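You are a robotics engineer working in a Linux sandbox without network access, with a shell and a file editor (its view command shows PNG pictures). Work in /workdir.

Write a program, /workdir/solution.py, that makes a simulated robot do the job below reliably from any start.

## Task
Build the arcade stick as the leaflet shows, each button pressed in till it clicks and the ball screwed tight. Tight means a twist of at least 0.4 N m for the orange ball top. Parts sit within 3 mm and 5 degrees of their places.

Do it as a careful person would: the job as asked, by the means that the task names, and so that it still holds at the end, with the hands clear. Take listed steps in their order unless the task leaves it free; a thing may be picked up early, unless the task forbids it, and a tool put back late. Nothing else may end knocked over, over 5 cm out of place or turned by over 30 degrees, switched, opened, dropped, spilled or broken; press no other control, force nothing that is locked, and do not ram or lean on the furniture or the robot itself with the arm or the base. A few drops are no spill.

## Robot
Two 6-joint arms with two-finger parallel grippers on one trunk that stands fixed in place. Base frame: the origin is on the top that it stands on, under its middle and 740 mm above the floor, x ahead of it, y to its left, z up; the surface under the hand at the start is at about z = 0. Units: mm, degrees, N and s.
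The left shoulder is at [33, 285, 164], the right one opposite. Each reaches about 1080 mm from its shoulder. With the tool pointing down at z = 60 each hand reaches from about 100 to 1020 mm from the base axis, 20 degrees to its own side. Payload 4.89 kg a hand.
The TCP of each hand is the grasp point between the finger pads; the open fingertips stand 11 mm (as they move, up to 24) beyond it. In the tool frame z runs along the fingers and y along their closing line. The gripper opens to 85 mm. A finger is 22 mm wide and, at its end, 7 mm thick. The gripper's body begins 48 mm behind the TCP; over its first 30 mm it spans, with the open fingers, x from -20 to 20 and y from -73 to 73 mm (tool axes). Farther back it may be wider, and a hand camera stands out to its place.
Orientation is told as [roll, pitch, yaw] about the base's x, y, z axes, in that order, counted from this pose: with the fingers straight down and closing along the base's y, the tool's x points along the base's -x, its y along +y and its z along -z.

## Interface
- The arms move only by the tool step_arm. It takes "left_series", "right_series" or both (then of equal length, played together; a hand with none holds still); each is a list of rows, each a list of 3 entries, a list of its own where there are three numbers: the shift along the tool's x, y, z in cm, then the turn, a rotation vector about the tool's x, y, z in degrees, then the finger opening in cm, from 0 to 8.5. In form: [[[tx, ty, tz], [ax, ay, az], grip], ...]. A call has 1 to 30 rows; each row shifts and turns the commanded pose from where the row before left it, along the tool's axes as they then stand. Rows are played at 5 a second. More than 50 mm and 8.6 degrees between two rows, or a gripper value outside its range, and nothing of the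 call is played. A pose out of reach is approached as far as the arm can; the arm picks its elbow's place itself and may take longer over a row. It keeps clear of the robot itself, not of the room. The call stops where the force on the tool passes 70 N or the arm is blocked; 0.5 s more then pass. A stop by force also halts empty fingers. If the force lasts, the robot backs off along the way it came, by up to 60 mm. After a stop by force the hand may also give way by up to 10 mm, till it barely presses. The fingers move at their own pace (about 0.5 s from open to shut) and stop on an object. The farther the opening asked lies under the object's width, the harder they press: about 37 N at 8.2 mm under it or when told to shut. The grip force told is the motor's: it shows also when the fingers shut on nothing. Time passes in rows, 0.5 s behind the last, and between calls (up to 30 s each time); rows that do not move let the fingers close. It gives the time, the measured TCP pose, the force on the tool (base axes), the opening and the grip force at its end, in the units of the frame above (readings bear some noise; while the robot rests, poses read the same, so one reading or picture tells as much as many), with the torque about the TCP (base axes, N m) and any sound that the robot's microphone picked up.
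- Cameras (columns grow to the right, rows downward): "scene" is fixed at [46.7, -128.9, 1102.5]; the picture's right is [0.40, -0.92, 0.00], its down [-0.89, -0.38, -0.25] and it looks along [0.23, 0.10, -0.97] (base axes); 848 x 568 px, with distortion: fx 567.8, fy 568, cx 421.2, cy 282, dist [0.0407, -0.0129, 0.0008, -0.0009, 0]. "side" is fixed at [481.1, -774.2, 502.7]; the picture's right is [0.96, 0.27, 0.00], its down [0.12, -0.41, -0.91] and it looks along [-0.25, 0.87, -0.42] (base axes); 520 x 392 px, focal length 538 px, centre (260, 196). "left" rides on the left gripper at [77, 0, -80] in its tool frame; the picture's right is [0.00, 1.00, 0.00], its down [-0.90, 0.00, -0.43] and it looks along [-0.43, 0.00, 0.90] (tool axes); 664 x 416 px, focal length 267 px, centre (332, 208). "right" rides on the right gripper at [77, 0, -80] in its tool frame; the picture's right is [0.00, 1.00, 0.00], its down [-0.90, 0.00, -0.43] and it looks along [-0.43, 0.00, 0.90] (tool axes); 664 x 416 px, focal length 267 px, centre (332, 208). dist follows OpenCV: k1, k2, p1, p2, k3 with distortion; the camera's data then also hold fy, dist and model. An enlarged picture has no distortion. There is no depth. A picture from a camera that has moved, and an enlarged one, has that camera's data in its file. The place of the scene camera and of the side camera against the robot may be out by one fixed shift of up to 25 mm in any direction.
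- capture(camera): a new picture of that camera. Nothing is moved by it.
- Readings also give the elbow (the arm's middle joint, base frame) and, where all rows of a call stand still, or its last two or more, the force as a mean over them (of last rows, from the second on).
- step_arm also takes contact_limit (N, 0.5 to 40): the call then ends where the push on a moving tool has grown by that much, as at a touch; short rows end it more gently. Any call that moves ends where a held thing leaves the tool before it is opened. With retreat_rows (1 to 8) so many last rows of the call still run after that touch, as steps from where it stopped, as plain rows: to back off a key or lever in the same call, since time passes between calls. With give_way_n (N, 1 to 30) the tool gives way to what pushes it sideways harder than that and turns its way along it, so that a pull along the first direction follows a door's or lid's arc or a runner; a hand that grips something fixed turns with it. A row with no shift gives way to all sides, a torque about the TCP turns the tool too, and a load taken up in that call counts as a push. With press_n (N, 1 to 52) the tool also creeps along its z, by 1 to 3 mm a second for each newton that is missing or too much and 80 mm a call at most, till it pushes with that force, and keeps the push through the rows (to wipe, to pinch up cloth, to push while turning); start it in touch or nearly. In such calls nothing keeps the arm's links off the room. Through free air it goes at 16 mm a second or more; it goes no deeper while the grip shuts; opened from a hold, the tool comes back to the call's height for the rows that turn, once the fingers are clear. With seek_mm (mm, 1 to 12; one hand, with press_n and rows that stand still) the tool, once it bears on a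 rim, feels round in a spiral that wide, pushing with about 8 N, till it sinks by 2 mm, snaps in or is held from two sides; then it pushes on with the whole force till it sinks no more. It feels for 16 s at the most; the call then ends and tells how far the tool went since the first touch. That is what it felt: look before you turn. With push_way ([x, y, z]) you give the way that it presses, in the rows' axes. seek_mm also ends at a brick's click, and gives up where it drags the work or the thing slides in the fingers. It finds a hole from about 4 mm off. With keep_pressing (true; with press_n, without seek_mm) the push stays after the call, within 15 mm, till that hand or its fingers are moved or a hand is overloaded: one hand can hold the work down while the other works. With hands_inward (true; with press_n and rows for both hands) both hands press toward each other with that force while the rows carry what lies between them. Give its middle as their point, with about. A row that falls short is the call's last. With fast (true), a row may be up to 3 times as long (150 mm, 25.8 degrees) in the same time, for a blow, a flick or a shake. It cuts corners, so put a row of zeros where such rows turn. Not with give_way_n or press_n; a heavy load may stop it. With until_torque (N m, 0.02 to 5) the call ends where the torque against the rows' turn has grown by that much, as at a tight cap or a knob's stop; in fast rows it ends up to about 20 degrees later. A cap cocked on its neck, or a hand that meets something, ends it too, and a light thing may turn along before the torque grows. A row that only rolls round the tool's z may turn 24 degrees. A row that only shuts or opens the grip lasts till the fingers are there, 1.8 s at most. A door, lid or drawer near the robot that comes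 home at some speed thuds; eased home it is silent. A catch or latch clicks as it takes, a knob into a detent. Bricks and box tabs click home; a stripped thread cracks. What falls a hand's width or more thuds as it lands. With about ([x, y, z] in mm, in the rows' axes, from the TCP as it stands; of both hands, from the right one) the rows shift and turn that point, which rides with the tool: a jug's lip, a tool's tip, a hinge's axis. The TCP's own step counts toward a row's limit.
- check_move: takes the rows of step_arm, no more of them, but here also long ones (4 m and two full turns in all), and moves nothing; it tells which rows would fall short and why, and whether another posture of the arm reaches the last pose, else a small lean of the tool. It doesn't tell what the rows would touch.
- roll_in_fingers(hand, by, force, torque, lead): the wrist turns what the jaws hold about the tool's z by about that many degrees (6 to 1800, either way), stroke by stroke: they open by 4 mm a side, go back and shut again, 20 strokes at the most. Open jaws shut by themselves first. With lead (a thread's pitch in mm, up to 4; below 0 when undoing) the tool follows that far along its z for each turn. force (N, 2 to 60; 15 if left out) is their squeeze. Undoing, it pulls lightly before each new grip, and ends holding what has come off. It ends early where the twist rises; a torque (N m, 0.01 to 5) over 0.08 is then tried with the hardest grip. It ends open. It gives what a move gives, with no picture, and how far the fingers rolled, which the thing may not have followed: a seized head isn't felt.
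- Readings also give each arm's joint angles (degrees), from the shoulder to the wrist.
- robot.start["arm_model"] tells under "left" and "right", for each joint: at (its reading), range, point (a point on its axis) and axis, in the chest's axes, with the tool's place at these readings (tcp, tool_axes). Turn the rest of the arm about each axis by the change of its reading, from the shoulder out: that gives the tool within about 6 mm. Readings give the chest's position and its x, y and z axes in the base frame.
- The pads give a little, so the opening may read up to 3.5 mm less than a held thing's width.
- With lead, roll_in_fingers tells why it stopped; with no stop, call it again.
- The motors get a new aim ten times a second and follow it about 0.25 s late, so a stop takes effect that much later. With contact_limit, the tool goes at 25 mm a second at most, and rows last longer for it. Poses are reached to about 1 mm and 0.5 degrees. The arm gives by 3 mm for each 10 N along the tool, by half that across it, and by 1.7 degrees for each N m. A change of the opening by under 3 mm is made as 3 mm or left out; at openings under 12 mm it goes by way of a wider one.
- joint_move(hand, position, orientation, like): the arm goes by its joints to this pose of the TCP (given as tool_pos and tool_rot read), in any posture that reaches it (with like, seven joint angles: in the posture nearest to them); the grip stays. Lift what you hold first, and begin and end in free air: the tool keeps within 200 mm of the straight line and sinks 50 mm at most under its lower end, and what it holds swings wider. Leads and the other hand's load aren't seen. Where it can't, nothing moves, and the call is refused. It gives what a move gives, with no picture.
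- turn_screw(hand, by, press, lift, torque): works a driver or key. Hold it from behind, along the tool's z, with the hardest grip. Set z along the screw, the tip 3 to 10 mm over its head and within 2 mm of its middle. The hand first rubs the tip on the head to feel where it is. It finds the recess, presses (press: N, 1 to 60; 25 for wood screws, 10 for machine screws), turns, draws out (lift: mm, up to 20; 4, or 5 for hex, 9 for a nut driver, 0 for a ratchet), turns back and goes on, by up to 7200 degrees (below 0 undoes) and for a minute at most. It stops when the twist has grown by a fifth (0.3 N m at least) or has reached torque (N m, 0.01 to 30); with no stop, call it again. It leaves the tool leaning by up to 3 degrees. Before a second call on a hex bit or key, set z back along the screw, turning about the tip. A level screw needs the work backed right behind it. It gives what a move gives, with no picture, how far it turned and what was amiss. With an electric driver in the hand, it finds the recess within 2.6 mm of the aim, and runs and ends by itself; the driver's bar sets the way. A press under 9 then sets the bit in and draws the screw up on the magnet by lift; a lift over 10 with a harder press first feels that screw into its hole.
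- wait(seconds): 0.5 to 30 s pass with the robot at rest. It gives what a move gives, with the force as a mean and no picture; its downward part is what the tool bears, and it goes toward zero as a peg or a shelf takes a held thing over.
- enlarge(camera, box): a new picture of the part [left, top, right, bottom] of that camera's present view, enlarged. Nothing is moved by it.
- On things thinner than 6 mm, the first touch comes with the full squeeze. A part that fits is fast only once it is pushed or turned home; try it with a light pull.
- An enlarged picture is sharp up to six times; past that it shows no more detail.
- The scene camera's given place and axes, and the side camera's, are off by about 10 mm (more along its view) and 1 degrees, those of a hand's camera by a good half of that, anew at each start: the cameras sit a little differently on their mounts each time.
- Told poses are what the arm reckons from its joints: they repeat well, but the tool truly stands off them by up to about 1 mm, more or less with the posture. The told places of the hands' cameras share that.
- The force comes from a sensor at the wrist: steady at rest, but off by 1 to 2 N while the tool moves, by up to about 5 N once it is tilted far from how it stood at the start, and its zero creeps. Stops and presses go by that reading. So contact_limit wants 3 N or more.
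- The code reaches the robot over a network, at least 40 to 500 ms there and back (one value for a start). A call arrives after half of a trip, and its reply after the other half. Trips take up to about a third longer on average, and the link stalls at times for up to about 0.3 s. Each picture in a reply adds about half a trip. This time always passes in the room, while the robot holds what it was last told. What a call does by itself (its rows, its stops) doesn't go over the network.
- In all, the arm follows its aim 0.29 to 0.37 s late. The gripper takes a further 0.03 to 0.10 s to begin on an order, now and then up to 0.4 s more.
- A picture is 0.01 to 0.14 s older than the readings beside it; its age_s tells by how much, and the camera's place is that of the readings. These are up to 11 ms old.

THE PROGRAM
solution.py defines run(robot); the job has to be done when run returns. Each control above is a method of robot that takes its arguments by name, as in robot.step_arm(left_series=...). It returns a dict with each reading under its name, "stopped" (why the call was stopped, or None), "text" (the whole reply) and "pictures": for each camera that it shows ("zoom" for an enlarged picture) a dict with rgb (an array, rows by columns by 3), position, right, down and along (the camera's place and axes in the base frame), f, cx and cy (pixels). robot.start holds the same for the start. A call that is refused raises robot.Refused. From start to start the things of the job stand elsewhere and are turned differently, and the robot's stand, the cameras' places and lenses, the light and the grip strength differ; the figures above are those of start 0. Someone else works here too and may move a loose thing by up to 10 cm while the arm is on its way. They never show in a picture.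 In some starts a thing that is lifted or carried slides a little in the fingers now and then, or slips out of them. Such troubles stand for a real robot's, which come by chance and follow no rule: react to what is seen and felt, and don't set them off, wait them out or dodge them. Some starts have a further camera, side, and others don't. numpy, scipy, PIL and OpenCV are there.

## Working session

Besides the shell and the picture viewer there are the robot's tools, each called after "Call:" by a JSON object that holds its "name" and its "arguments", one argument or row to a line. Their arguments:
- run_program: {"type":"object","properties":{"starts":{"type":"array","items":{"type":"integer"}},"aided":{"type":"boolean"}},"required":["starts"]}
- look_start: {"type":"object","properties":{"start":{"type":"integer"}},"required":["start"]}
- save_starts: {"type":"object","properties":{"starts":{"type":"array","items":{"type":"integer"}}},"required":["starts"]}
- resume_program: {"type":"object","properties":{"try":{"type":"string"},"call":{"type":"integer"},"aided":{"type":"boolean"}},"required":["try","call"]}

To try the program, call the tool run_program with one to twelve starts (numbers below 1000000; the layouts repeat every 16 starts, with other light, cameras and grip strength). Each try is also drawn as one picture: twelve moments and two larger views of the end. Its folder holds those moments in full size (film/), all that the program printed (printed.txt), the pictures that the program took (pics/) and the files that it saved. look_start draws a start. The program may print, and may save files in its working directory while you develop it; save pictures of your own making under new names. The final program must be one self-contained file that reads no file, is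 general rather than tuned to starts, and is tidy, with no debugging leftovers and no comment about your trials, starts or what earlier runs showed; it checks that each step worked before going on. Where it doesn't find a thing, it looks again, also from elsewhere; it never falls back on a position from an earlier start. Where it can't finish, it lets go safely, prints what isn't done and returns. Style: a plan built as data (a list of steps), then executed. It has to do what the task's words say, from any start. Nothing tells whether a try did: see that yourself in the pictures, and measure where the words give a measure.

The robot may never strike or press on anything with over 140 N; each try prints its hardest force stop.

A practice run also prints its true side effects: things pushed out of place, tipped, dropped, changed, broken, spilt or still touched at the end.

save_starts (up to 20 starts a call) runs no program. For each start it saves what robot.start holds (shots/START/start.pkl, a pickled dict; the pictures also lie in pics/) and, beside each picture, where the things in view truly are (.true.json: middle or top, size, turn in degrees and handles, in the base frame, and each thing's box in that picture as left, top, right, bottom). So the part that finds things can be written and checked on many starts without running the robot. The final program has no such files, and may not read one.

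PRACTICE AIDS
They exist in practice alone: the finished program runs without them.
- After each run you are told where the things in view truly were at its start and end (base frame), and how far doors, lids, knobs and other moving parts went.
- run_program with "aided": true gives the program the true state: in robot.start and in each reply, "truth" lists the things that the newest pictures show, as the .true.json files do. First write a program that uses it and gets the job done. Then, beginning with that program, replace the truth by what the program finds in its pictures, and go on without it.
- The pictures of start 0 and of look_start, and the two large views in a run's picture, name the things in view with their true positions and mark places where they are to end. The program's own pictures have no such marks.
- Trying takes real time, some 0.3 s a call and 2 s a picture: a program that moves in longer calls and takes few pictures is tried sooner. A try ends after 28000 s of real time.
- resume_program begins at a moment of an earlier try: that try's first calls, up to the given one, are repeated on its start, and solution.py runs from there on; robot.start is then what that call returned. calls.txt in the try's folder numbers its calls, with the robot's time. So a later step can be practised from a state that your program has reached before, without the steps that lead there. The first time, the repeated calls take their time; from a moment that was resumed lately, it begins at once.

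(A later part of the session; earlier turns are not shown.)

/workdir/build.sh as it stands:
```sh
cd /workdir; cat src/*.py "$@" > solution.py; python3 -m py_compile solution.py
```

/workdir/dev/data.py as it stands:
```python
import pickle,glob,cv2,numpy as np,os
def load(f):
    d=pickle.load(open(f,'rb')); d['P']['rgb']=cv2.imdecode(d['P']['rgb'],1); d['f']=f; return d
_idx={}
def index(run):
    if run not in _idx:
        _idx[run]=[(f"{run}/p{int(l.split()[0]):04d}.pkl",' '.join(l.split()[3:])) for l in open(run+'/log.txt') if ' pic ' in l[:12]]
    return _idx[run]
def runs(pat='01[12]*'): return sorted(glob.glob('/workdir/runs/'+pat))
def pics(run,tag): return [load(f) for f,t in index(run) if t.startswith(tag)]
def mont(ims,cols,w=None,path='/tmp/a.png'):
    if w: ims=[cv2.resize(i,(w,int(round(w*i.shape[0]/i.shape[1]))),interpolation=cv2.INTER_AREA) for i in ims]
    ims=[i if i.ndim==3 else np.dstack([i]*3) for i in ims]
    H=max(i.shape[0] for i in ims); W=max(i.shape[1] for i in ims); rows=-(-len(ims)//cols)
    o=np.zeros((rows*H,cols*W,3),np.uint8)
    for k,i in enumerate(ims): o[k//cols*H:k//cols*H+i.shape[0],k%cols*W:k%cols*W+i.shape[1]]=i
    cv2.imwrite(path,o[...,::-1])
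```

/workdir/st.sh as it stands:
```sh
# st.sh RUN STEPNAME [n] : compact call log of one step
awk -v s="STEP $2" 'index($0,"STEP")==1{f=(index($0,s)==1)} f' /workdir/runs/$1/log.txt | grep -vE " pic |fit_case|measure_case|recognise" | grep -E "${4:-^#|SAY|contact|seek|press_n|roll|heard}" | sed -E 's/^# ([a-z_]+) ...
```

```bash
cd /workdir; cat src/70_builder.py src/80_plan.py; cat dev/spy.py dev/exp_washer.py /tmp/exp.py
```

```text
# ---------------------------------------------------------------- handling

PITCHES = range(-40, 66, 5)
UPRIGHT = 8.0


@dataclass
class Grasp:
    """A way to take a part: the pose, and by how much the hand must pitch afterwards to stand it upright."""
    arm: Arm
    yaw: float
    pitch: float
    turn: float

    def pose(self, part, ground):
        """The pose at which to shut the fingers, and whether they have to go right down to the ground."""
        kind = part.kind
        pose = pose_with(part.middle + kind.hold * part.axis, (0, 0, tip_reach(kind.width) - kind.depth),
                         self.yaw, self.pitch)
        short = ground + 1.5 - tip_height(pose, kind.width)
        return self.arm.unwound(raised(pose, max(short, 0))), short > 0 and part.middle[2] - ground < 10

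    def is_like(self, other):
        return self.arm is other.arm and abs(wrap(self.yaw - other.yaw)) < 20 and abs(self.pitch - other.pitch) < 12


def clutter(balls, part, views, ground):
    """The share of these balls (x, y, z, radius) that every view shows against something else than the ground."""
    points = np.vstack([balls[:, :3] + (balls[:, 3:] + 3) * heading(yaw) for yaw in range(0, 360, 60)])
    free = np.zeros(len(points), bool)
    for view in views:
        bare = view.mask("plate" if ground else "wood") | part.shadow(view)
        free |= view.sample(bare, view.project(points)) > 0.5
    return 1 - free.mean()


class Handler:
    """Takes parts up, keeps an eye on them in the fingers, and puts them down."""

    def __init__(self, mover, scout):
        self.mover, self.scout, self.room = mover, scout, mover.room
        self.failed = []

    def grasps(self, part):
        """The ways to take a part, the best first."""
        kind, tilt, ground = part.kind, part.tilt, self.room.ground(part.middle)
        if tilt < UPRIGHT:
            tilt, ways = 0.0, [(yaw, pitch, 0.0) for yaw in range(-180, 180, 15) for pitch in (0, 15, 30, 45, -20)]
        else:
            toward = np.degrees(np.arctan2(part.axis[1], part.axis[0]))
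            sides = [(toward, -tilt), (toward + 180, tilt)]
            if tilt > 160:
                sides = [(yaw, turn) for yaw in range(-180, 180, 30) for turn in (-180, 180)]
            ways = [(yaw, pitch, turn) for yaw, turn in sides for pitch in PITCHES]
            ways += [(yaw, pitch, 0.0) for yaw in range(-180, 180, 15) for pitch in (0, 30)]
        ranked = []
        for arm, way in product(self.mover.arms, ways):
            grasp = Grasp(arm, *way)
            grasp.turn = np.clip(grasp.turn, PITCHES[0] - grasp.pitch, PITCHES[-1] - grasp.pitch)
            pose, _ = grasp.pose(part, ground)
            start = backed(pose, 35)
            gap = self.mover.gaps(arm, [pose, start, raised(start, 40), raised(pose, 40),
                                        at_height(pose, CRUISE + 20)], kind.width + 14).min()
            if gap > -6:
                fingers = arm.shape(pose[None], kind.width + 14)[0][0, :12]
                askew = abs(grasp.pitch + grasp.turn)
                ranked.append((3 * min(gap, 8) + 0.3 * min(gap, 25) + 6 * (arm is self.mover.active) - 3 * arm.side
                               - (tilt - abs(grasp.turn)) - 0.3 * abs(grasp.pitch) - abs(wrap(grasp.yaw)) / 60
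                               - 25 * (askew > kind.askew) - 0.6 * min(askew, kind.askew)
                               - 40 * clutter(fingers, part, list(self.scout.recent)[-2:], ground)
                               - 8 * sum(np.linalg.norm(pose - other) < 30 for other in self.failed), grasp))
        return [grasp for _, grasp in sorted(ranked, key=lambda item: -item[0])]

    def approach(self, part):
        """Bring a hand just short of the part, and give the grasp that it is set for."""
        barred = []
        for grasp in self.grasps(part):
            if len(barred) > 24 or any(grasp.is_like(other) for other in barred):
                continue
            arm = grasp.arm
            self.scout.use(arm)
            pose, _ = grasp.pose(part, self.room.ground(part.middle))
            start = backed(pose, 35)
            if abs(arm.asked_opening - part.kind.width - 14) > 1:
                arm.grip(part.kind.width + 14)
            if self.mover.try_go(arm, at_height(start, max(start[2], CRUISE)), then=[start, pose]):
                self.failed.append(pose)
                if arm.move(start, contact_limit=8)["stopped"]:
                    raise Trouble(f"something stands over the {part.kind.name}")
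                return grasp
            barred.append(grasp)
        self.scout.spent.append((part.kind, part.middle))
        raise Trouble(f"the {part.kind.name} is out of reach")

    def pick(self, part):
        """Take the part and lift it; gives the grasp."""
        kind, ground = part.kind, self.room.ground(part.middle)
        grasp = self.approach(part)
        arm = grasp.arm
        shape = kind.head if ground and part.bottom < ground - 5 else kind
        seen = replace(part, kind=shape).fitted([arm.look(part.middle)], (5, 3, 1.5, 1), shift=(6, 6, 0.01))
        if seen.fit < 0.55:
            raise Trouble(f"the {kind.name} is no longer where it was")
        part = replace(seen, kind=kind)
        pose, low = grasp.pose(part, ground)
        arm.move(backed(pose, 25))
        touched = arm.move(raised(pose, -5 * low), mm=8, contact_limit=5)["stopped"]
        if touched and np.linalg.norm(arm.pose[:3] - pose[:3]) > 7:
            raise Trouble(f"the fingers met something beside the {kind.name}")
        if touched:
            arm.move(raised(arm.pose, tip_reach(kind.width) - tip_reach(arm.opening) + 0.3))
        arm.grip(kind.width - kind.squeeze)
        held = part.to_tool(arm.pose)
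        held.middle[1] = 0
        if not arm.squeezes or ground and arm.move(raised(arm.pose, 12), mm=4, contact_limit=4)["stopped"]:
            arm.grip(kind.width + 14)
            raise Trouble(f"the {kind.name} did not come with the fingers")
        arm.held = held
        self.failed.pop()
        self.scout.spent.append((kind, part.middle))
        self.mover.rise(arm, CRUISE + 20)
        return grasp

    def check_hold(self, arm):
        """Measure anew how the part sits in the fingers: it may have slid along them, or swung between them."""
        kind, tool = arm.held.kind, axes_of(arm.pose)
        if not arm.squeezes:
            arm.held, self.scout.stale = None, True
            raise Trouble(f"the {kind.name} slipped out of the fingers")
        views = [arm.look(arm.held.to_room(arm.pose).middle, 34)]
        part = arm.held.to_room(arm.pose)
        floor = self.room.ground(part.middle) + 1
        seen = best_of(replace(part, middle=part.middle + slide * tool[:, 2]).fitted(
            views, (3, 1.5, 1), shift=(0.05, 1.5, 4), frame=tool, floor=floor) for slide in (0, 5, 10, -5))
        swings = (0,) if seen.fit > 0.8 or kind is BALL else (0, -15, 15, -30, 30)
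        free = best_of(replace(seen, axis=turned(swing * tool[:, 1]) @ seen.axis).fitted(
            views, (4, 2, 1, 1), shift=(2, 2, 4), lean=0.01 if kind is BALL else 6, frame=tool, floor=floor)
            for swing in swings)
        seen = free if free.fit > max(seen.fit + 0.15, 0.85) else seen
        if seen.fit > 0.5:
            arm.held = seen.to_tool(arm.pose)

    def put_down(self, arm, pitch):
        """Set the part on a bare place, with the hand at this pitch."""
        kind, scout, taken = arm.held.kind, self.scout, []
        for spot in self.room.free_spots([*scout.overview, *scout.recent], arm.pose[:3])[:200]:
            if any(np.linalg.norm(spot - other) < 40 for other in taken):
                continue
            for yaw in sorted(range(-180, 180, 30), key=lambda yaw: abs(wrap(yaw - arm.pose[3]))):
                pose = arm.unwound(pose_with(spot, arm.held.middle, yaw, pitch))
                pose = raised(pose, -min(arm.held.to_room(pose).bottom, tip_height(pose, kind.width)))
                above = at_height(pose, CRUISE + 20)
                if (self.mover.gaps(arm, [raised(pose, 12), backed(pose, 35), above], kind.width + 14).min() > 12
                        and self.mover.try_go(arm, above, then=[pose])):
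                    self.check_hold(arm)
                    if arm.move(raised(pose, 15), mm=10, contact_limit=5)["stopped"]:
                        self.mover.rise(arm, CRUISE + 20)
                        taken.append(spot)
                        break
                    arm.move(raised(pose, -8), mm=5, contact_limit=3)
                    scout.lead = arm.held.to_room(arm.pose).middle
                    self.let_go(arm, kind.width + 14)
                    arm.move(backed(arm.pose, 35), mm=15)
                    self.mover.rise(arm)
                    return
        raise Trouble(f"there is no bare place for the {kind.name}")

    @staticmethod
    def let_go(arm, opening):
        arm.grip(opening)
        arm.held = None

    def fetch(self, kind):
        """Get a part of this kind into a hand, upright along the fingers; gives that arm."""
        for _ in range(6):
            grasp = self.pick(self.scout.find(kind))
            if grasp.arm.held.tilt > 180 - kind.askew - 1:
                return grasp.arm
            self.put_down(grasp.arm, grasp.pitch + grasp.turn)
        raise Trouble(f"the {kind.name} could not be stood upright")


# ---------------------------------------------------------------- building

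@dataclass(frozen=True)
class Step:
    """One part to build in. Heights are those of its middle.

    It meets its hole or the shaft at mouth, cannot go astray below guided, and ends at seat (in the case's frame).
    hole is the radius of the plate's hole there, as long as that can be seen. At narrows the way gets tight for a
    part that can't bear a push.
    """
    kind: Kind
    seat: tuple
    mouth: float
    guided: float
    hole: float = 0.0
    narrows: float = 0.0
    fastening: str = ""
    lean: float = 0.01

    def is_home(self, part, within=2.2):
        return part is not None and np.linalg.norm(part.middle - self.seat) < within and part.tilt < 5


class Builder:
    """Carries out the steps of the plan."""

    ATTEMPTS = 8
    TIGHT = 0.55

    def __init__(self, robot):
        self.robot = robot
        self.mover = Mover(robot)
        self.room = self.mover.room
        self.scout = Scout(self.mover)
        self.handler = Handler(self.mover, self.scout)

    def prepare(self):
        for arm in self.mover.arms:
            self.mover.rise(arm, LEAFLET_HEIGHT + 67)
        self.scout.learn_room()

    def hover(self, arm, seat, in_tool, z):
        """Bring a point of the tool over the seat, fingers down; gives the hand's yaw."""
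        case = self.room.case
        poses = [at_height(arm.unwound(pose_with(case.to_room(seat), in_tool, case.yaw + turn)), z)
                 for turn in sorted(range(-180, 180, 30), key=abs)]
        for pose in poses:
            low = at_height(pose, seat[2] + 30)
            if self.mover.gaps(arm, pose)[0] > Mover.MARGIN and self.mover.try_go(arm, pose, then=[low]):
                return pose[3]
        raise Trouble("the hand cannot get over the case")

    def insert(self, arm, step):
        """Set the held part into its hole or over the shaft."""
        kind = step.kind

        def over_seat(z, level=True):
            point = self.room.case.to_room([*step.seat[:2], z])
            pitch = np.clip(arm.held.upright_pitch, -30, 45) if level else 0.0
            return arm.unwound(pose_with(point, arm.held.middle, yaw, pitch))

        def is_in():
            middle = self.room.case.to_own(arm.held.to_room(arm.pose).middle)
            return step.seat[2] - 2 < middle[2] < step.guided and np.hypot(*(middle - step.seat)[:2]) < 4.5

        yaw = self.hover(arm, step.seat, arm.held.middle, CRUISE + 20)
        self.handler.check_hold(arm)
        self.scout.measure_case(arm)
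        for _ in range(2):
            arm.move(over_seat(step.mouth + 12, level=False))
            self.handler.check_hold(arm)
            if arm.held.tilt < 180 - kind.askew - 3:
                break
            self.scout.measure_case(arm)
            if step.hole:
                self.scout.measure_hole(arm, step.seat, step.hole)
            arm.move(over_seat(step.mouth + 10), over_seat(step.mouth + 3))
            if step.narrows:
                arm.move(over_seat(step.narrows + 3), mm=5, contact_limit=4)
                arm.move(*circling(over_seat(step.narrows + 2.5), depth=5.5), contact_limit=12)
            end = over_seat(step.seat[2] + 1)
            end = raised(end, max(PLATE + 4 - tip_height(end, kind.width), 0))
            if arm.move(end, mm=5, contact_limit=4)["stopped"] and arm.pose[2] > end[2] + 2 and not step.narrows:
                arm.hold_still(3, press_n=5, seek_mm=2.5)
                if kind is BALL:
                    self.handler.check_hold(arm)
                elif is_in() and arm.pose[2] > end[2] + 2:
                    arm.move(at_height(arm.pose, end[2]), mm=5, contact_limit=4)
            if is_in():
                return
            self.mover.rise(arm, over_seat(step.mouth + 12)[2])
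        self.mover.rise(arm, CRUISE + 20)
        if kind is not WASHER:  # lying flat, it could not be taken up again
            self.handler.put_down(arm, np.clip(arm.held.upright_pitch, PITCHES[0], PITCHES[-1]))
        raise Trouble(f"the {kind.name} did not go in")

    def press(self, arm, step, _):
        """Push the button home with the shut fingers; tells whether it clicked."""
        seat = self.room.case.to_room(step.seat)
        home = seat[2] + step.kind.extent(UP, UP) + tip_reach(0)
        if np.hypot(*(arm.pose[:2] - seat[:2])) > 8:
            self.hover(arm, step.seat, np.zeros(3), CRUISE)
        above = np.array([*seat[:2], home + 20, arm.pose[3], 0, 0])
        arm.move(at_height(arm.pose, above[2]), above)
        arm.grip(0)
        for force in (20, 32):
            text = arm.move(at_height(above, home - 0.45 * force), mm=5, contact_limit=force)["text"]
            text += arm.move(above)["text"]
            if "snap" in text or "click" in text:
                return True
        return False

    def screw(self, arm, step, seen):
        """Screw the ball down; tells whether it came tight."""
        if seen:
            arm.grip(step.kind.width + 14)
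            yaw = self.hover(arm, step.seat, np.zeros(3), CRUISE + 30)
            ball = self.room.case.to_room([*step.seat[:2], seen.middle[2]])
            pose = arm.unwound(pose_with(ball, (0, 0, tip_reach(step.kind.width) - step.kind.depth), yaw))
            if arm.move(pose, mm=8, contact_limit=5)["stopped"]:
                raise Trouble("the fingers did not get round the ball")
        arm.held = None
        for _ in range(4):
            reply = arm.read(self.robot.roll_in_fingers(hand=arm.hand, by=1080, force=15, torque=self.TIGHT, lead=1.0))
            arm.asked_opening = min(arm.opening, WIDE_OPEN)
            if reply["stopped"]:
                return "rose to the torque" in reply["stopped"]
        return False

    def attempt(self, step, again):
        """One go at a step. A part that an earlier go has left in its seat is only made fast."""
        arm = self.mover.active
        seen = self.scout.at_seat(step) if again and not arm.held else None
        if not (seen and step.fastening or step.is_home(seen)):
            arm, seen = arm if arm.held else self.handler.fetch(step.kind), None
            self.insert(arm, step)
            if step.fastening != "screw":
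                self.handler.let_go(arm, step.kind.width + 7)
        arm = self.mover.active
        fast = getattr(self, step.fastening)(arm, step, seen) if step.fastening else True
        self.mover.rise(arm, CRUISE + 30)
        if not step.is_home(self.scout.at_seat(step), 2.2 if fast else 1.3):
            raise Trouble(f"the {step.kind.name} is not home")
        if not fast and step.fastening == "screw":
            raise Trouble("the ball is not tight")

    def build(self, step):
        """Do one step, trying again as long as that may help."""
        for attempt in range(self.ATTEMPTS):
            try:
                self.attempt(step, attempt > 0)
            except (Trouble, self.robot.Refused) as trouble:
                print(f"{step.kind.name}: {trouble}")
                self.mover.rise(self.mover.active, CRUISE + 20)
            else:
                self.room.fitted.append((step.kind, step.seat))
                return
        raise Trouble(f"gave up on the {step.kind.name}")

    def withdraw(self):
        """Let go of whatever is held, and lift the hands clear."""
        arm = self.mover.active
        if arm.held:
            try:
                self.handler.put_down(arm, 0)
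            except (Trouble, self.robot.Refused):
                arm.move(at_height(arm.pose, 20), mm=10, contact_limit=3)
                self.handler.let_go(arm, WIDE_OPEN)
        self.mover.rise(arm, 250)


# ---------------------------------------------------------------- the plan

def button_step(kind, hole):
    return Step(kind, (*hole, 45.0), mouth=67.0, guided=63.0, hole=HOLES[hole], fastening="press")


PLAN = [
    *(button_step(kind, hole) for kind, hole in zip((RED, RED, YELLOW, YELLOW, BLUE, BLUE, WHITE), HOLES)),
    Step(SLEEVE, (*LEVER, 67.0), mouth=106.0, guided=88.0, hole=LEVER_HOLE),
    Step(WASHER, (*LEVER, 53.0), mouth=92.0, guided=86.0, hole=LEVER_HOLE, narrows=83.0, lean=3.0),
    Step(BALL, (*LEVER, 97.0), mouth=106.5, guided=103.5, fastening="screw"),
]


def run(robot):
    builder, to_do = Builder(robot), list(PLAN)
    try:
        builder.prepare()
        while to_do:
            builder.build(to_do[0])
            to_do.pop(0)
    except (Trouble, robot.Refused) as trouble:
        print(f"Stopped: {trouble}. Not done: {', '.join(step.kind.name for step in to_do)}.")
    else:
        print("The arcade stick is built.")
    builder.withdraw()


# ======================= dev harness
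import builtins, json, pickle, time, traceback, functools
np.set_printoptions(precision=1,suppress=True,linewidth=200)
def log(*a):
    with open('log.txt','a') as f: builtins.print(*a,file=f)
def print(*a): log('SAY',*a); builtins.print(*a)
STACK=[]
class Spy:
    def __init__(s,r):
        s.r=r; s.start=r.start; s.Refused=r.Refused; s.n=0; s.last=dict(r.start); s.seen=r.start.get('truth')
    def __getattr__(s,name):
        def f(**kw):
            r=getattr(s.r,name)(**kw); s.n+=1
            if r.get('truth'): s.seen=r['truth']
            h='left' if ('left_series' in kw or kw.get('hand')=='left' or kw.get('camera')=='left') else 'right'
            if r.get('time_s') is not None:
                s.last=r
                extra=[l[:300] for l in r['text'].split('\n') if not l.startswith(('left_','right_','chest','time_s','head','left joints','right joints'))]
                extra=['LIMIT' if 'changed by as much' in l else l for l in extra]
                ser=kw.get(h+'_series')
                log(' ',s.n,h[0],name[:4],len(ser) if ser else '',*[f'{k}={v}' for k,v in kw.items() if 'series' not in k and k!='hand'],'t',r['time_s'],r[h+'_tool_pos'],r[h+'_tool_rot'],'F',r[h+'_wrist_force'],'Tz',r[h+'_wrist_torque'][2],'op',r[h+'_opening'],r[h+'_finger_force'],*extra)
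            elif name=='check_move' and 'fall short' in r['text']: log(' ',s.n,r['text'][:260])
            elif r.get('pictures'):
                P=dict(list(r['pictures'].values())[0]); P['rgb']=cv2.imencode('.png',P['rgb'])[1]; tag=(STACK[-1] if STACK else '')+('Z' if name=='enlarge' else 'W')+' '+CUR[0]
                cam=[a.camera for a in B[0].mover.arms if a.hand==h][0]
                pickle.dump(dict(P=P,tag=tag,hand=h,kw=kw,truth=r.get('truth'),pos=s.last[h+'_tool_pos'],rot=s.last[h+'_tool_rot'],opening=s.last[h+'_opening'],cam=dict(vars(cam))),open(f'p{s.n:04d}.pkl','wb'))
                log(' ',s.n,'pic',h[0],tag)
            return r
        return f
CUR=['']; B=[None]
def show(x):
    if isinstance(x,Part): return f'<{x.kind.name} {x.middle} ax{np.round(x.axis*100).astype(int)} fit{x.fit:.2f}>'
    if isinstance(x,Kind): return x.name
    if isinstance(x,Step): return f'{x.kind.name}{x.seat}'
    if isinstance(x,Arm): return x.hand
    if isinstance(x,Grasp): return f'<{x.arm.hand} yaw{x.yaw:.0f} p{x.pitch} turn{x.turn:.0f}>'
    if isinstance(x,Placed): return f'<{x.x:.1f} {x.y:.1f} {x.yaw:.2f}>'
    if isinstance(x,float): return f'{x:.2f}'
    if isinstance(x,(list,tuple)): return ' '.join(show(y) for y in x if not isinstance(y,(View,Camera)))
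    return str(x)
def traced(f,name,method,extra=None):
    def g(*a,**k):
        if method: STACK.append(name)
        if name=='build': CUR[0]=a[1].kind.name; log('STEP',show(a[1]))
        try: r=f(*a,**k)
        finally:
            if method: STACK.pop()
        log('#',name,show(a[1:]) if method else '','->',show(r),show(extra(*a)) if extra else ''); return r
    return g
for c,ns in ((Scout,'survey learn_room calibrate refind_case measure_case measure_hole inspect find_flat at_seat'),(Handler,'approach pick check_hold put_down'),(Builder,'build insert press screw')):
    for n in ns.split():
        ex={'check_hold':lambda s,a:a.held,'pick':lambda s,p:s.mover.active.held,'calibrate':lambda s,a:a.camera.mount,'learn_room':lambda s:[s.room.leaflets,s.room.far_wall,s.room.left_wall]}.get(n)
        setattr(c,n,traced(getattr(c,n),n,True,ex))
fit_hole=traced(fit_hole,"fit_hole",False); fit_case=traced(fit_case,'fit_case',False); recognise=traced(recognise,'recognise',False)
_init=Builder.__init__
def _i(s,r): B[0]=s; _init(s,r)
Builder.__init__=_i
_run=run
def run(robot):
    try: _run(Spy(robot))
    except Exception: log(traceback.format_exc()); builtins.print('EXC')

OFF=[np.zeros(2)]; NOW=[False]
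_mh=Scout.measure_hole
def mh(s,*a):
    _mh(s,*a); c=s.room.case; s.room.case=replace(c,x=c.x+OFF[0][0],y=c.y+OFF[0][1]); OFF[0]=np.zeros(2)
Scout.measure_hole=mh
def _run(robot):
    b=Builder(robot); b.prepare(); b.build(PLAN[7]); step=PLAN[8]; CUR[0]='washer'
    def tr():
        t=[x for x in robot.seen if 'washer' in x['name']]
        return (t[0]['centre'],t[0]['tilt']) if t else None
    for what in EXP:
        log('STEP washer',what)
        try:
            if what[0]=='flat':
                globals()['PRELOAD']=what[1]
                arm=b.mover.active if b.mover.active.held else b.handler.fetch(WASHER)
                b.handler.put_down(arm,0); arm=b.handler.fetch(WASHER); b.handler.check_hold(arm); print('X',what,show(arm.held),tr())
            else:
                OFF[0]=np.array(what[1:],float); b.build(replace(step,narrows=step.narrows if what[0]=='wig' else 0.0)); b.room.fitted.pop(); print('X',what,tr()); b.scout.lead=b.room.case.to_room(step.seat)
        except Trouble as t: print('X',what,'TROUBLE',t,tr()); b.mover.rise(b.mover.active,155)
    b.withdraw()
EXP=[]
_r2=_run
def _run(robot):
    y=robot.start["truth"]; c=[t for t in y if "sleeve" in t["name"]][0]["centre"]
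    EXP.append({(429,183):("plain",1.8,0),(429,69):("plain",-1.8,0),(441,184):("plain",0,1.8)}.get((int(c[0]),int(c[1])),("wig",2.6,1)))
    _r2(robot)
```

```bash
cd /workdir; ls runs | tail -12; ./st.sh 023_start1 washer 50; echo; ./st.sh 023_start12 washer 90
```

```text
017_start2
018_start12
018_start3
019_start12
019_start2
020_start12
021_start12
022_start12
023_start1
023_start12
023_start2
023_start3
inspect <washer [320.4 263.6  22.6] ax[  0   0 100] fit1.00> 
  85 r step 2 cl=8 [320.5,263.4,69.5] [0.0,0.1,-15.2] F [-0.1,0.0,-0.1] op 52.4 0.0
approach <right yaw-15 p0 turn0> 
  88 r step 4 cl=5 [319.7,263.7,34.4] [0.0,0.1,-14.7] F [-0.4,-0.2,0.0] op 52.4 0.0
SAY washer: the washer did not come with the fingers
at_seat 
inspect <washer [320.4 263.7  22.9] ax[  0   0 100] fit1.00> 
  112 r step 2 cl=8 [320.5,263.6,69.3] [0.2,0.0,14.8] F [0.4,-0.3,0.1] op 52.0 0.0
approach <right yaw15 p0 turn0> 
  115 r step 4 cl=5 [319.7,263.7,34.2] [0.1,0.1,14.8] F [0.0,-0.4,0.2] op 52.0 0.0
pick <right yaw15 p0 turn0> <washer [-0.5  0.  11.3] ax[   0    0 -100] fit1.00>
check_hold <washer [-0.5  0.1 11.3] ax[   0    0 -100] fit1.00>
check_hold <washer [-0.5  0.1 11.2] ax[   0    0 -100] fit1.00>
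fit_hole [-0.1  0.2] 1.00 
measure_hole 
  127 r step 2 cl=4 [298.1,68.5,97.6] [0.1,0.1,0.3] F [-0.4,0.1,0.8] op 37.2 20.3
  128 r step 30 cl=12 [296.7,67.7,95.3] [0.1,0.2,-0.2] F [0.1,0.3,0.2] op 37.2 20.3
  129 r step 30 cl=12 [297.6,69.2,93.9] [0.0,0.1,-0.2] F [0.7,-0.2,3.2] op 37.2 20.7
  130 r step 30 cl=12 [299.1,68.6,93.8] [-0.1,0.2,-0.2] F [-1.6,-2.1,6.6] op 37.2 20.2
  131 r step 20 cl=12 [297.0,67.5,92.8] [0.1,0.1,-0.2] F [0.7,1.2,4.9] op 37.2 19.6
  132 r step 3 cl=4 [297.8,67.5,76.3] [-0.1,0.3,0.3] F [-0.3,0.5,0.5] op 33.6 0.1 : the held thing left the tool
insert 
at_seat <washer [-4.5 82.3 52.5] ax[ -1  -1 100] fit0.92> 
build 
SAY X ('wig',2.6,1) ([295.0,67.0,53.0],0)

inspect <washer [323.2 316.5  23.4] ax[  0   0 100] fit1.00> 
  85 r step 2 cl=8 [323.0,316.7,70.4] [-0.1,0.0,-14.8] F [-0.4,-0.8,0.8] op 52.5 0.1
approach <right yaw-15 p0 turn0> 
  88 r step 4 cl=5 [323.6,315.3,35.5] [0.3,-0.1,-14.8] F [-0.6,-0.6,0.4] op 52.5 0.0
pick <right yaw-15 p0 turn0> <washer [ 0.6  0.  11.8] ax[   0    1 -100] fit1.00>
check_hold <washer [ 0.6 -0.6 10.9] ax[   0    1 -100] fit0.98>
check_hold <washer [ 0.6 -0.6 10.9] ax[   0    1 -100] fit0.99>
fit_hole [0.  0.1] 1.00 
measure_hole 
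  100 r step 6 cl=4 [297.9,168.0,94.2] [-0.1,-0.2,0.2] F [-0.9,-1.3,0.3] op 30.4 0.1 LIMIT
  101 r step 3 press_n=5 seek_mm=2.5 [296.0,167.7,75.3] [-0.1,-0.3,-0.5] F [1.0,-3.6,6.2] op 34.9 0.9 went: [-2.1,-0.4,0.0]
insert 
at_seat 
SAY washer: the washer is not home
at_seat 
inspect 
inspect 
inspect 
survey 
inspect 
inspect 
inspect 
calibrate True [-2.   7.9 -2.6  0.3 -0.1 -0.1]
survey 
inspect 
inspect 
inspect 
survey 
inspect 
inspect <washer [300.3 176.   69.5] ax[ 0 99 17] fit0.97> 
  274 r step 2 cl=8 [300.1,212.9,99.9] [0.2,49.9,90.0] F [-1.7,1.7,0.4] op 52.5 0.1
approach <right yaw90 p50 turn-80> 
  277 r step 4 cl=5 [301.3,184.7,77.2] [0.2,49.9,90.5] F [-2.3,2.1,0.7] op 52.5 0.0
  279 r step 3 cl=4 [301.2,184.4,85.1] [0.2,49.9,90.0] F [-1.8,2.3,0.4] op 34.9 2.3 : the held thing left the tool
SAY washer: the washer did not come with the fingers
at_seat 
inspect 
inspect 
inspect 
survey 
inspect 
inspect 
inspect 
survey 
inspect 
inspect 
inspect 
survey 
inspect 
inspect 
inspect 
SAY washer: no washer was found
at_seat 
inspect 
inspect <washer [302.1 175.6  66.6] ax[  4 100   3] fit0.71> 
  458 r step 1 cl=8 [303.4,205.3,104.5] [0.0,-39.7,-92.4] F [-1.0,1.4,1.6] op 52.1 0.1
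approach <right yaw268 p-40 turn88> 
SAY washer: the washer is no longer where it was
at_seat 
inspect 
inspect 
inspect 
survey 
inspect 
inspect 
inspect 
survey 
inspect 
inspect 
inspect 
survey 
inspect 
inspect 
inspect 
SAY washer: no washer was found
at_seat 
inspect 
inspect 
inspect 
survey 
inspect 
inspect 
inspect 
survey 
inspect 
inspect 
inspect 
survey 
inspect 
inspect 
```

```bash
cd /workdir; grep -E "^  (8[6-9]|9[0-2]|11[3-9]) " runs/023_start1/log.txt | cut -c1-230; cat dev/off.py; grep -n washer runs/023_start12/log.txt | grep -E "recognise|inspect <" | cut -c1-150 | head -40
```

```text
  86 pic r pickZ washer
  87 r step 1 t 127.5 [320.6, 263.4, 59.2] [0.1, -0.4, -14.7] F [0.0, 0.2, 0.7] Tz -0.01 op 52.4 0.0
  88 r step 4 contact_limit=5 t 129.6 [319.7, 263.7, 34.4] [0.0, 0.1, -14.7] F [-0.4, -0.2, 0.0] Tz 0.01 op 52.4 0.0
  89 r step 1 t 131.0 [319.7, 263.7, 34.3] [0.0, 0.1, -15.2] F [-0.1, -0.3, -0.1] Tz 0.01 op 35.2 1.9
  90 r step 1 t 132.5 [319.7, 263.7, 34.3] [0.0, 0.1, -15.2] F [0.0, -0.6, -0.1] Tz 0.01 op 52.0 0.1
  91 r step 4 t 134.3 [319.8, 263.8, 155.8] [0.1, 0.1, -15.2] F [-0.1, 0.0, -0.3] Tz 0.0 op 52.0 0.0
  113 pic r pickZ washer
  114 r step 1 t 164.9 [320.6, 263.9, 59.5] [-0.3, 0.1, 15.3] F [-0.1, -0.4, 0.4] Tz 0.01 op 52.0 0.0
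  115 r step 4 contact_limit=5 t 167.0 [319.7, 263.7, 34.2] [0.1, 0.1, 14.8] F [0.0, -0.4, 0.2] Tz 0.01 op 52.0 0.0
  116 r step 1 t 168.5 [319.7, 263.6, 34.2] [0.1, 0.1, 14.8] F [-0.2, -0.2, 0.5] Tz 0.02 op 37.2 21.0
  117 r step 4 t 170.3 [319.6, 263.4, 155.9] [0.1, 0.1, 14.8] F [0.0, 0.0, 0.0] Tz -0.01 op 37.2 20.7
  119 r step 8 t 173.3 [295.5, 67.4, 153.6] [0.1, 0.1, 0.3] F [0.0, -0.2, 0.1] Tz 0.0 op 37.2 20.3
# offline access to the sources + recorded pictures
import sys,glob; sys.path.insert(0,'/workdir/dev')
from data import *
exec(''.join(open(f).read() for f in sorted(glob.glob('/workdir/src/[0-5]*.py'))))
np.set_printoptions(precision=2,suppress=True,linewidth=200)
_ST=pickle.load(open('/workdir/shots/0/start.pkl','rb'))
class Run:
    def __init__(s,path): s.path=path; s.name=path.split('_start')[1]; s.cams={h:Camera(_ST['pictures'][h],np.array([*_ST[h+'_tool_pos'],*_ST[h+'_tool_rot'][::-1]])) for h in('left','right')}
    def view(s,d):
        v=View(d['P'],s.cams[d['hand']],np.array([*d['pos'],*d['rot'][::-1]]),d['opening']); v.d=d; v.truth=d['truth'] or []; return v
    def views(s,tag): return [s.view(d) for d in pics(s.path,tag)]
def truth(v,name): return [t for t in v.truth if name in t['name']]
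PAL={'wood':(120,90,40),'plate':(0,200,200),'black':(60,0,90),'red':(255,0,0),'orange':(255,130,0),'yellow':(255,255,0),'blue':(0,0,255),'white':(255,255,255)}
def classes(v):
    o=np.full(v.rgb.shape,100,np.uint8)
    for c in ('black','wood','plate','red','orange','yellow','blue','white'): o[v.mask(c)]=PAL[c]
    o[~v.free]=(v.rgb[~v.free]*[0.5,1,0.5]+[0,30,0]).clip(0,255)
    return o
def calibrated(pat='01[12]*'):
    cal=pickle.load(open('/tmp/cal.pkl','rb')); R=[Run(r) for r in runs(pat)]
    for r in R:
        cams,c,L=cal[r.path]
        for k in cams: vars(r.cams[k]).update(cams[k])
        r.case=Placed(*c); r.leaflets=[Placed(*l) for l in L]
    return R
KINDS={'red':RED,'yellow':YELLOW,'blue':BLUE,'white':WHITE,'sleeve':SLEEVE,'washer':WASHER,'ball':BALL}
def true_part(v,n):
    ts=truth(v,n)
    if not ts: return None
    t=min(ts,key=lambda t:np.linalg.norm(v.project(t['centre'])-(332,208)))
    if np.linalg.norm(v.project(t['centre'])-(332,208))>130: return None
    p=Part(KINDS[n],np.array(t['centre'],float)-(UP*1.0 if n=='ball' else 0)); p.ttilt=t["tilt"]; return p
def draw(v,p,gam=0.7):
    im=np.ascontiguousarray((255*(v.rgb/255)**gam).astype(np.uint8))
    if p is None: return im
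    pts,_=p.outline(v,p.axes); px=v.project(p.middle+pts@p.axes.T)
    for q,s in zip(px,v.shows(px)): cv2.circle(im,(int(round(q[0]*8)),int(round(q[1]*8))),10,(0,255,0) if s else (255,0,255),-1,cv2.LINE_AA,3)
    cv2.putText(im,'%.2f'%p.fit,(5,30),0,1,(255,255,255),2); return im

def vnew(d):
    "view of a traced run, with the camera as it was then"
    c=Camera.__new__(Camera); c.shift=np.zeros(3); vars(c).update(d["cam"])
    v=View(d['P'],c,np.array([*d['pos'],*d['rot'][::-1]]),d['opening']); v.d=d; v.truth=d['truth'] or []; return v
def vs(run,tag): return [vnew(d) for d in pics(runs(run)[0] if not run.startswith('/') else run,tag)]
87:# recognise  -> <washer [323.2 316.5  23.4] ax[  0   0 100] fit1.00> 
153:# recognise  -> <washer [161.6 258.2   7.8] ax[-52  67  53] fit0.44> 
185:# recognise  -> <washer [272.1 -39.   70. ] ax[ -1 -89  45] fit0.32> 
193:# recognise  -> <washer [161.6 258.    7.9] ax[-52  68  52] fit0.44> 
226:# recognise  -> <washer [302.4 171.   66.9] ax[ 10 -99   6] fit0.44> 
235:# recognise  -> <washer [ 210.8 -841.7   -7.4] ax[ 77 -14  62] fit0.27> 
244:# recognise  -> <washer [161.4 258.1   7.6] ax[-55  65  52] fit0.45> 
269:# recognise  -> <washer [300.3 176.   69.5] ax[ 0 99 17] fit0.97> 
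299:# recognise  -> <washer [300.  168.8  83.9] ax[-3 99 17] fit0.56> 
307:# recognise  -> <washer [295.   16.5  56.7] ax[-36  14  92] fit0.25> 
315:# recognise  -> <washer [158.4 263.9  14.2] ax[-75 -39  53] fit0.37> 
340:# recognise  -> <washer [243.4  22.3  61. ] ax[  0   0 100] fit0.13> 
367:# recognise  -> <washer [ 211.2 -842.    -8.2] ax[ 76 -13  63] fit0.27> 
382:# recognise  -> <washer [ 211.3 -842.5   -9.4] ax[76  2 65] fit0.29> 
400:# recognise  -> <washer [284.3 -50.9  69.5] ax[  0 100   5] fit0.21> 
408:# recognise  -> <washer [255.8 -33.8  44.7] ax[  0   0 100] fit0.16> 
416:# recognise  -> <washer [237.3 -21.5  49.6] ax[  0   0 100] fit0.16> 
434:# recognise  -> <washer [ 298.6 -261.5    1.5] ax[ 63 -11  76] fit0.29> 
442:# recognise  -> <washer [302.1 175.6  66.6] ax[  4 100   3] fit0.71> 
475:# recognise  -> <washer [371.4 -15.5  69.1] ax[96  1 27] fit0.19> 
483:# recognise  -> <washer [285.6 174.   66.2] ax[-29  95   8] fit0.38> 
509:# recognise  -> <washer [ 219.1 -841.3    5.9] ax[ -1 -82  57] fit0.36> 
518:# recognise  -> <washer [161.4 258.2   7.9] ax[-51  69  52] fit0.43> 
537:# recognise  -> <washer [223.9 171.6  64.5] ax[67  0 74] fit0.28> 
545:# recognise  -> <washer [221.5 200.1  67.5] ax[-100   -3    8] fit0.40> 
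553:# recognise  -> <washer [228.6 208.7  63.3] ax[-10  78  61] fit0.34> 
572:# recognise  -> <washer [300.3 168.6  83.8] ax[-3 99 17] fit0.58> 
580:# recognise  -> <washer [158.2 262.7   8.4] ax[ 50 -69  53] fit0.48> 
605:# recognise  -> <washer [231.6 -37.7  65.4] ax[-79  -4  61] fit0.27> 
613:# recognise  -> <washer [242.6 165.6  69.3] ax[-86  -1  50] fit0.31> 
621:# recognise  -> <washer [233.1 205.9  63.8] ax[-3 68 73] fit0.25> 
639:# recognise  -> <washer [285.8 -34.9  39.6] ax[-61  61  51] fit0.23> 
647:# recognise  -> <washer [218.   19.7  66.7] ax[100   5   8] fit0.19> 
655:# recognise  -> <washer [284.2 -25.5  60.7] ax[  0   0 100] fit0.18> 
675:# recognise  -> <washer [ 210.7 -841.6   -7.1] ax[ 77 -13  62] fit0.27> 
690:# recognise  -> <washer [ 212.1 -843.2  -11. ] ax[-11 -76  64] fit0.23> 
708:# recognise  -> <washer [273.  -56.9  64.4] ax[-2 93 38] fit0.44> 
716:# recognise  -> <washer [ 280.8 -301.9   31.2] ax[98 -3 21] fit0.28> 
742:# recognise  -> <washer [301.1 175.8  69.5] ax[-2 99 14] fit0.95> 
771:# recognise  -> <washer [300.2 168.6  83.9] ax[-3 99 16] fit0.54> 
```

```bash
cd /workdir; ./build.sh dev/spy.py
```

```text
(no output)
```

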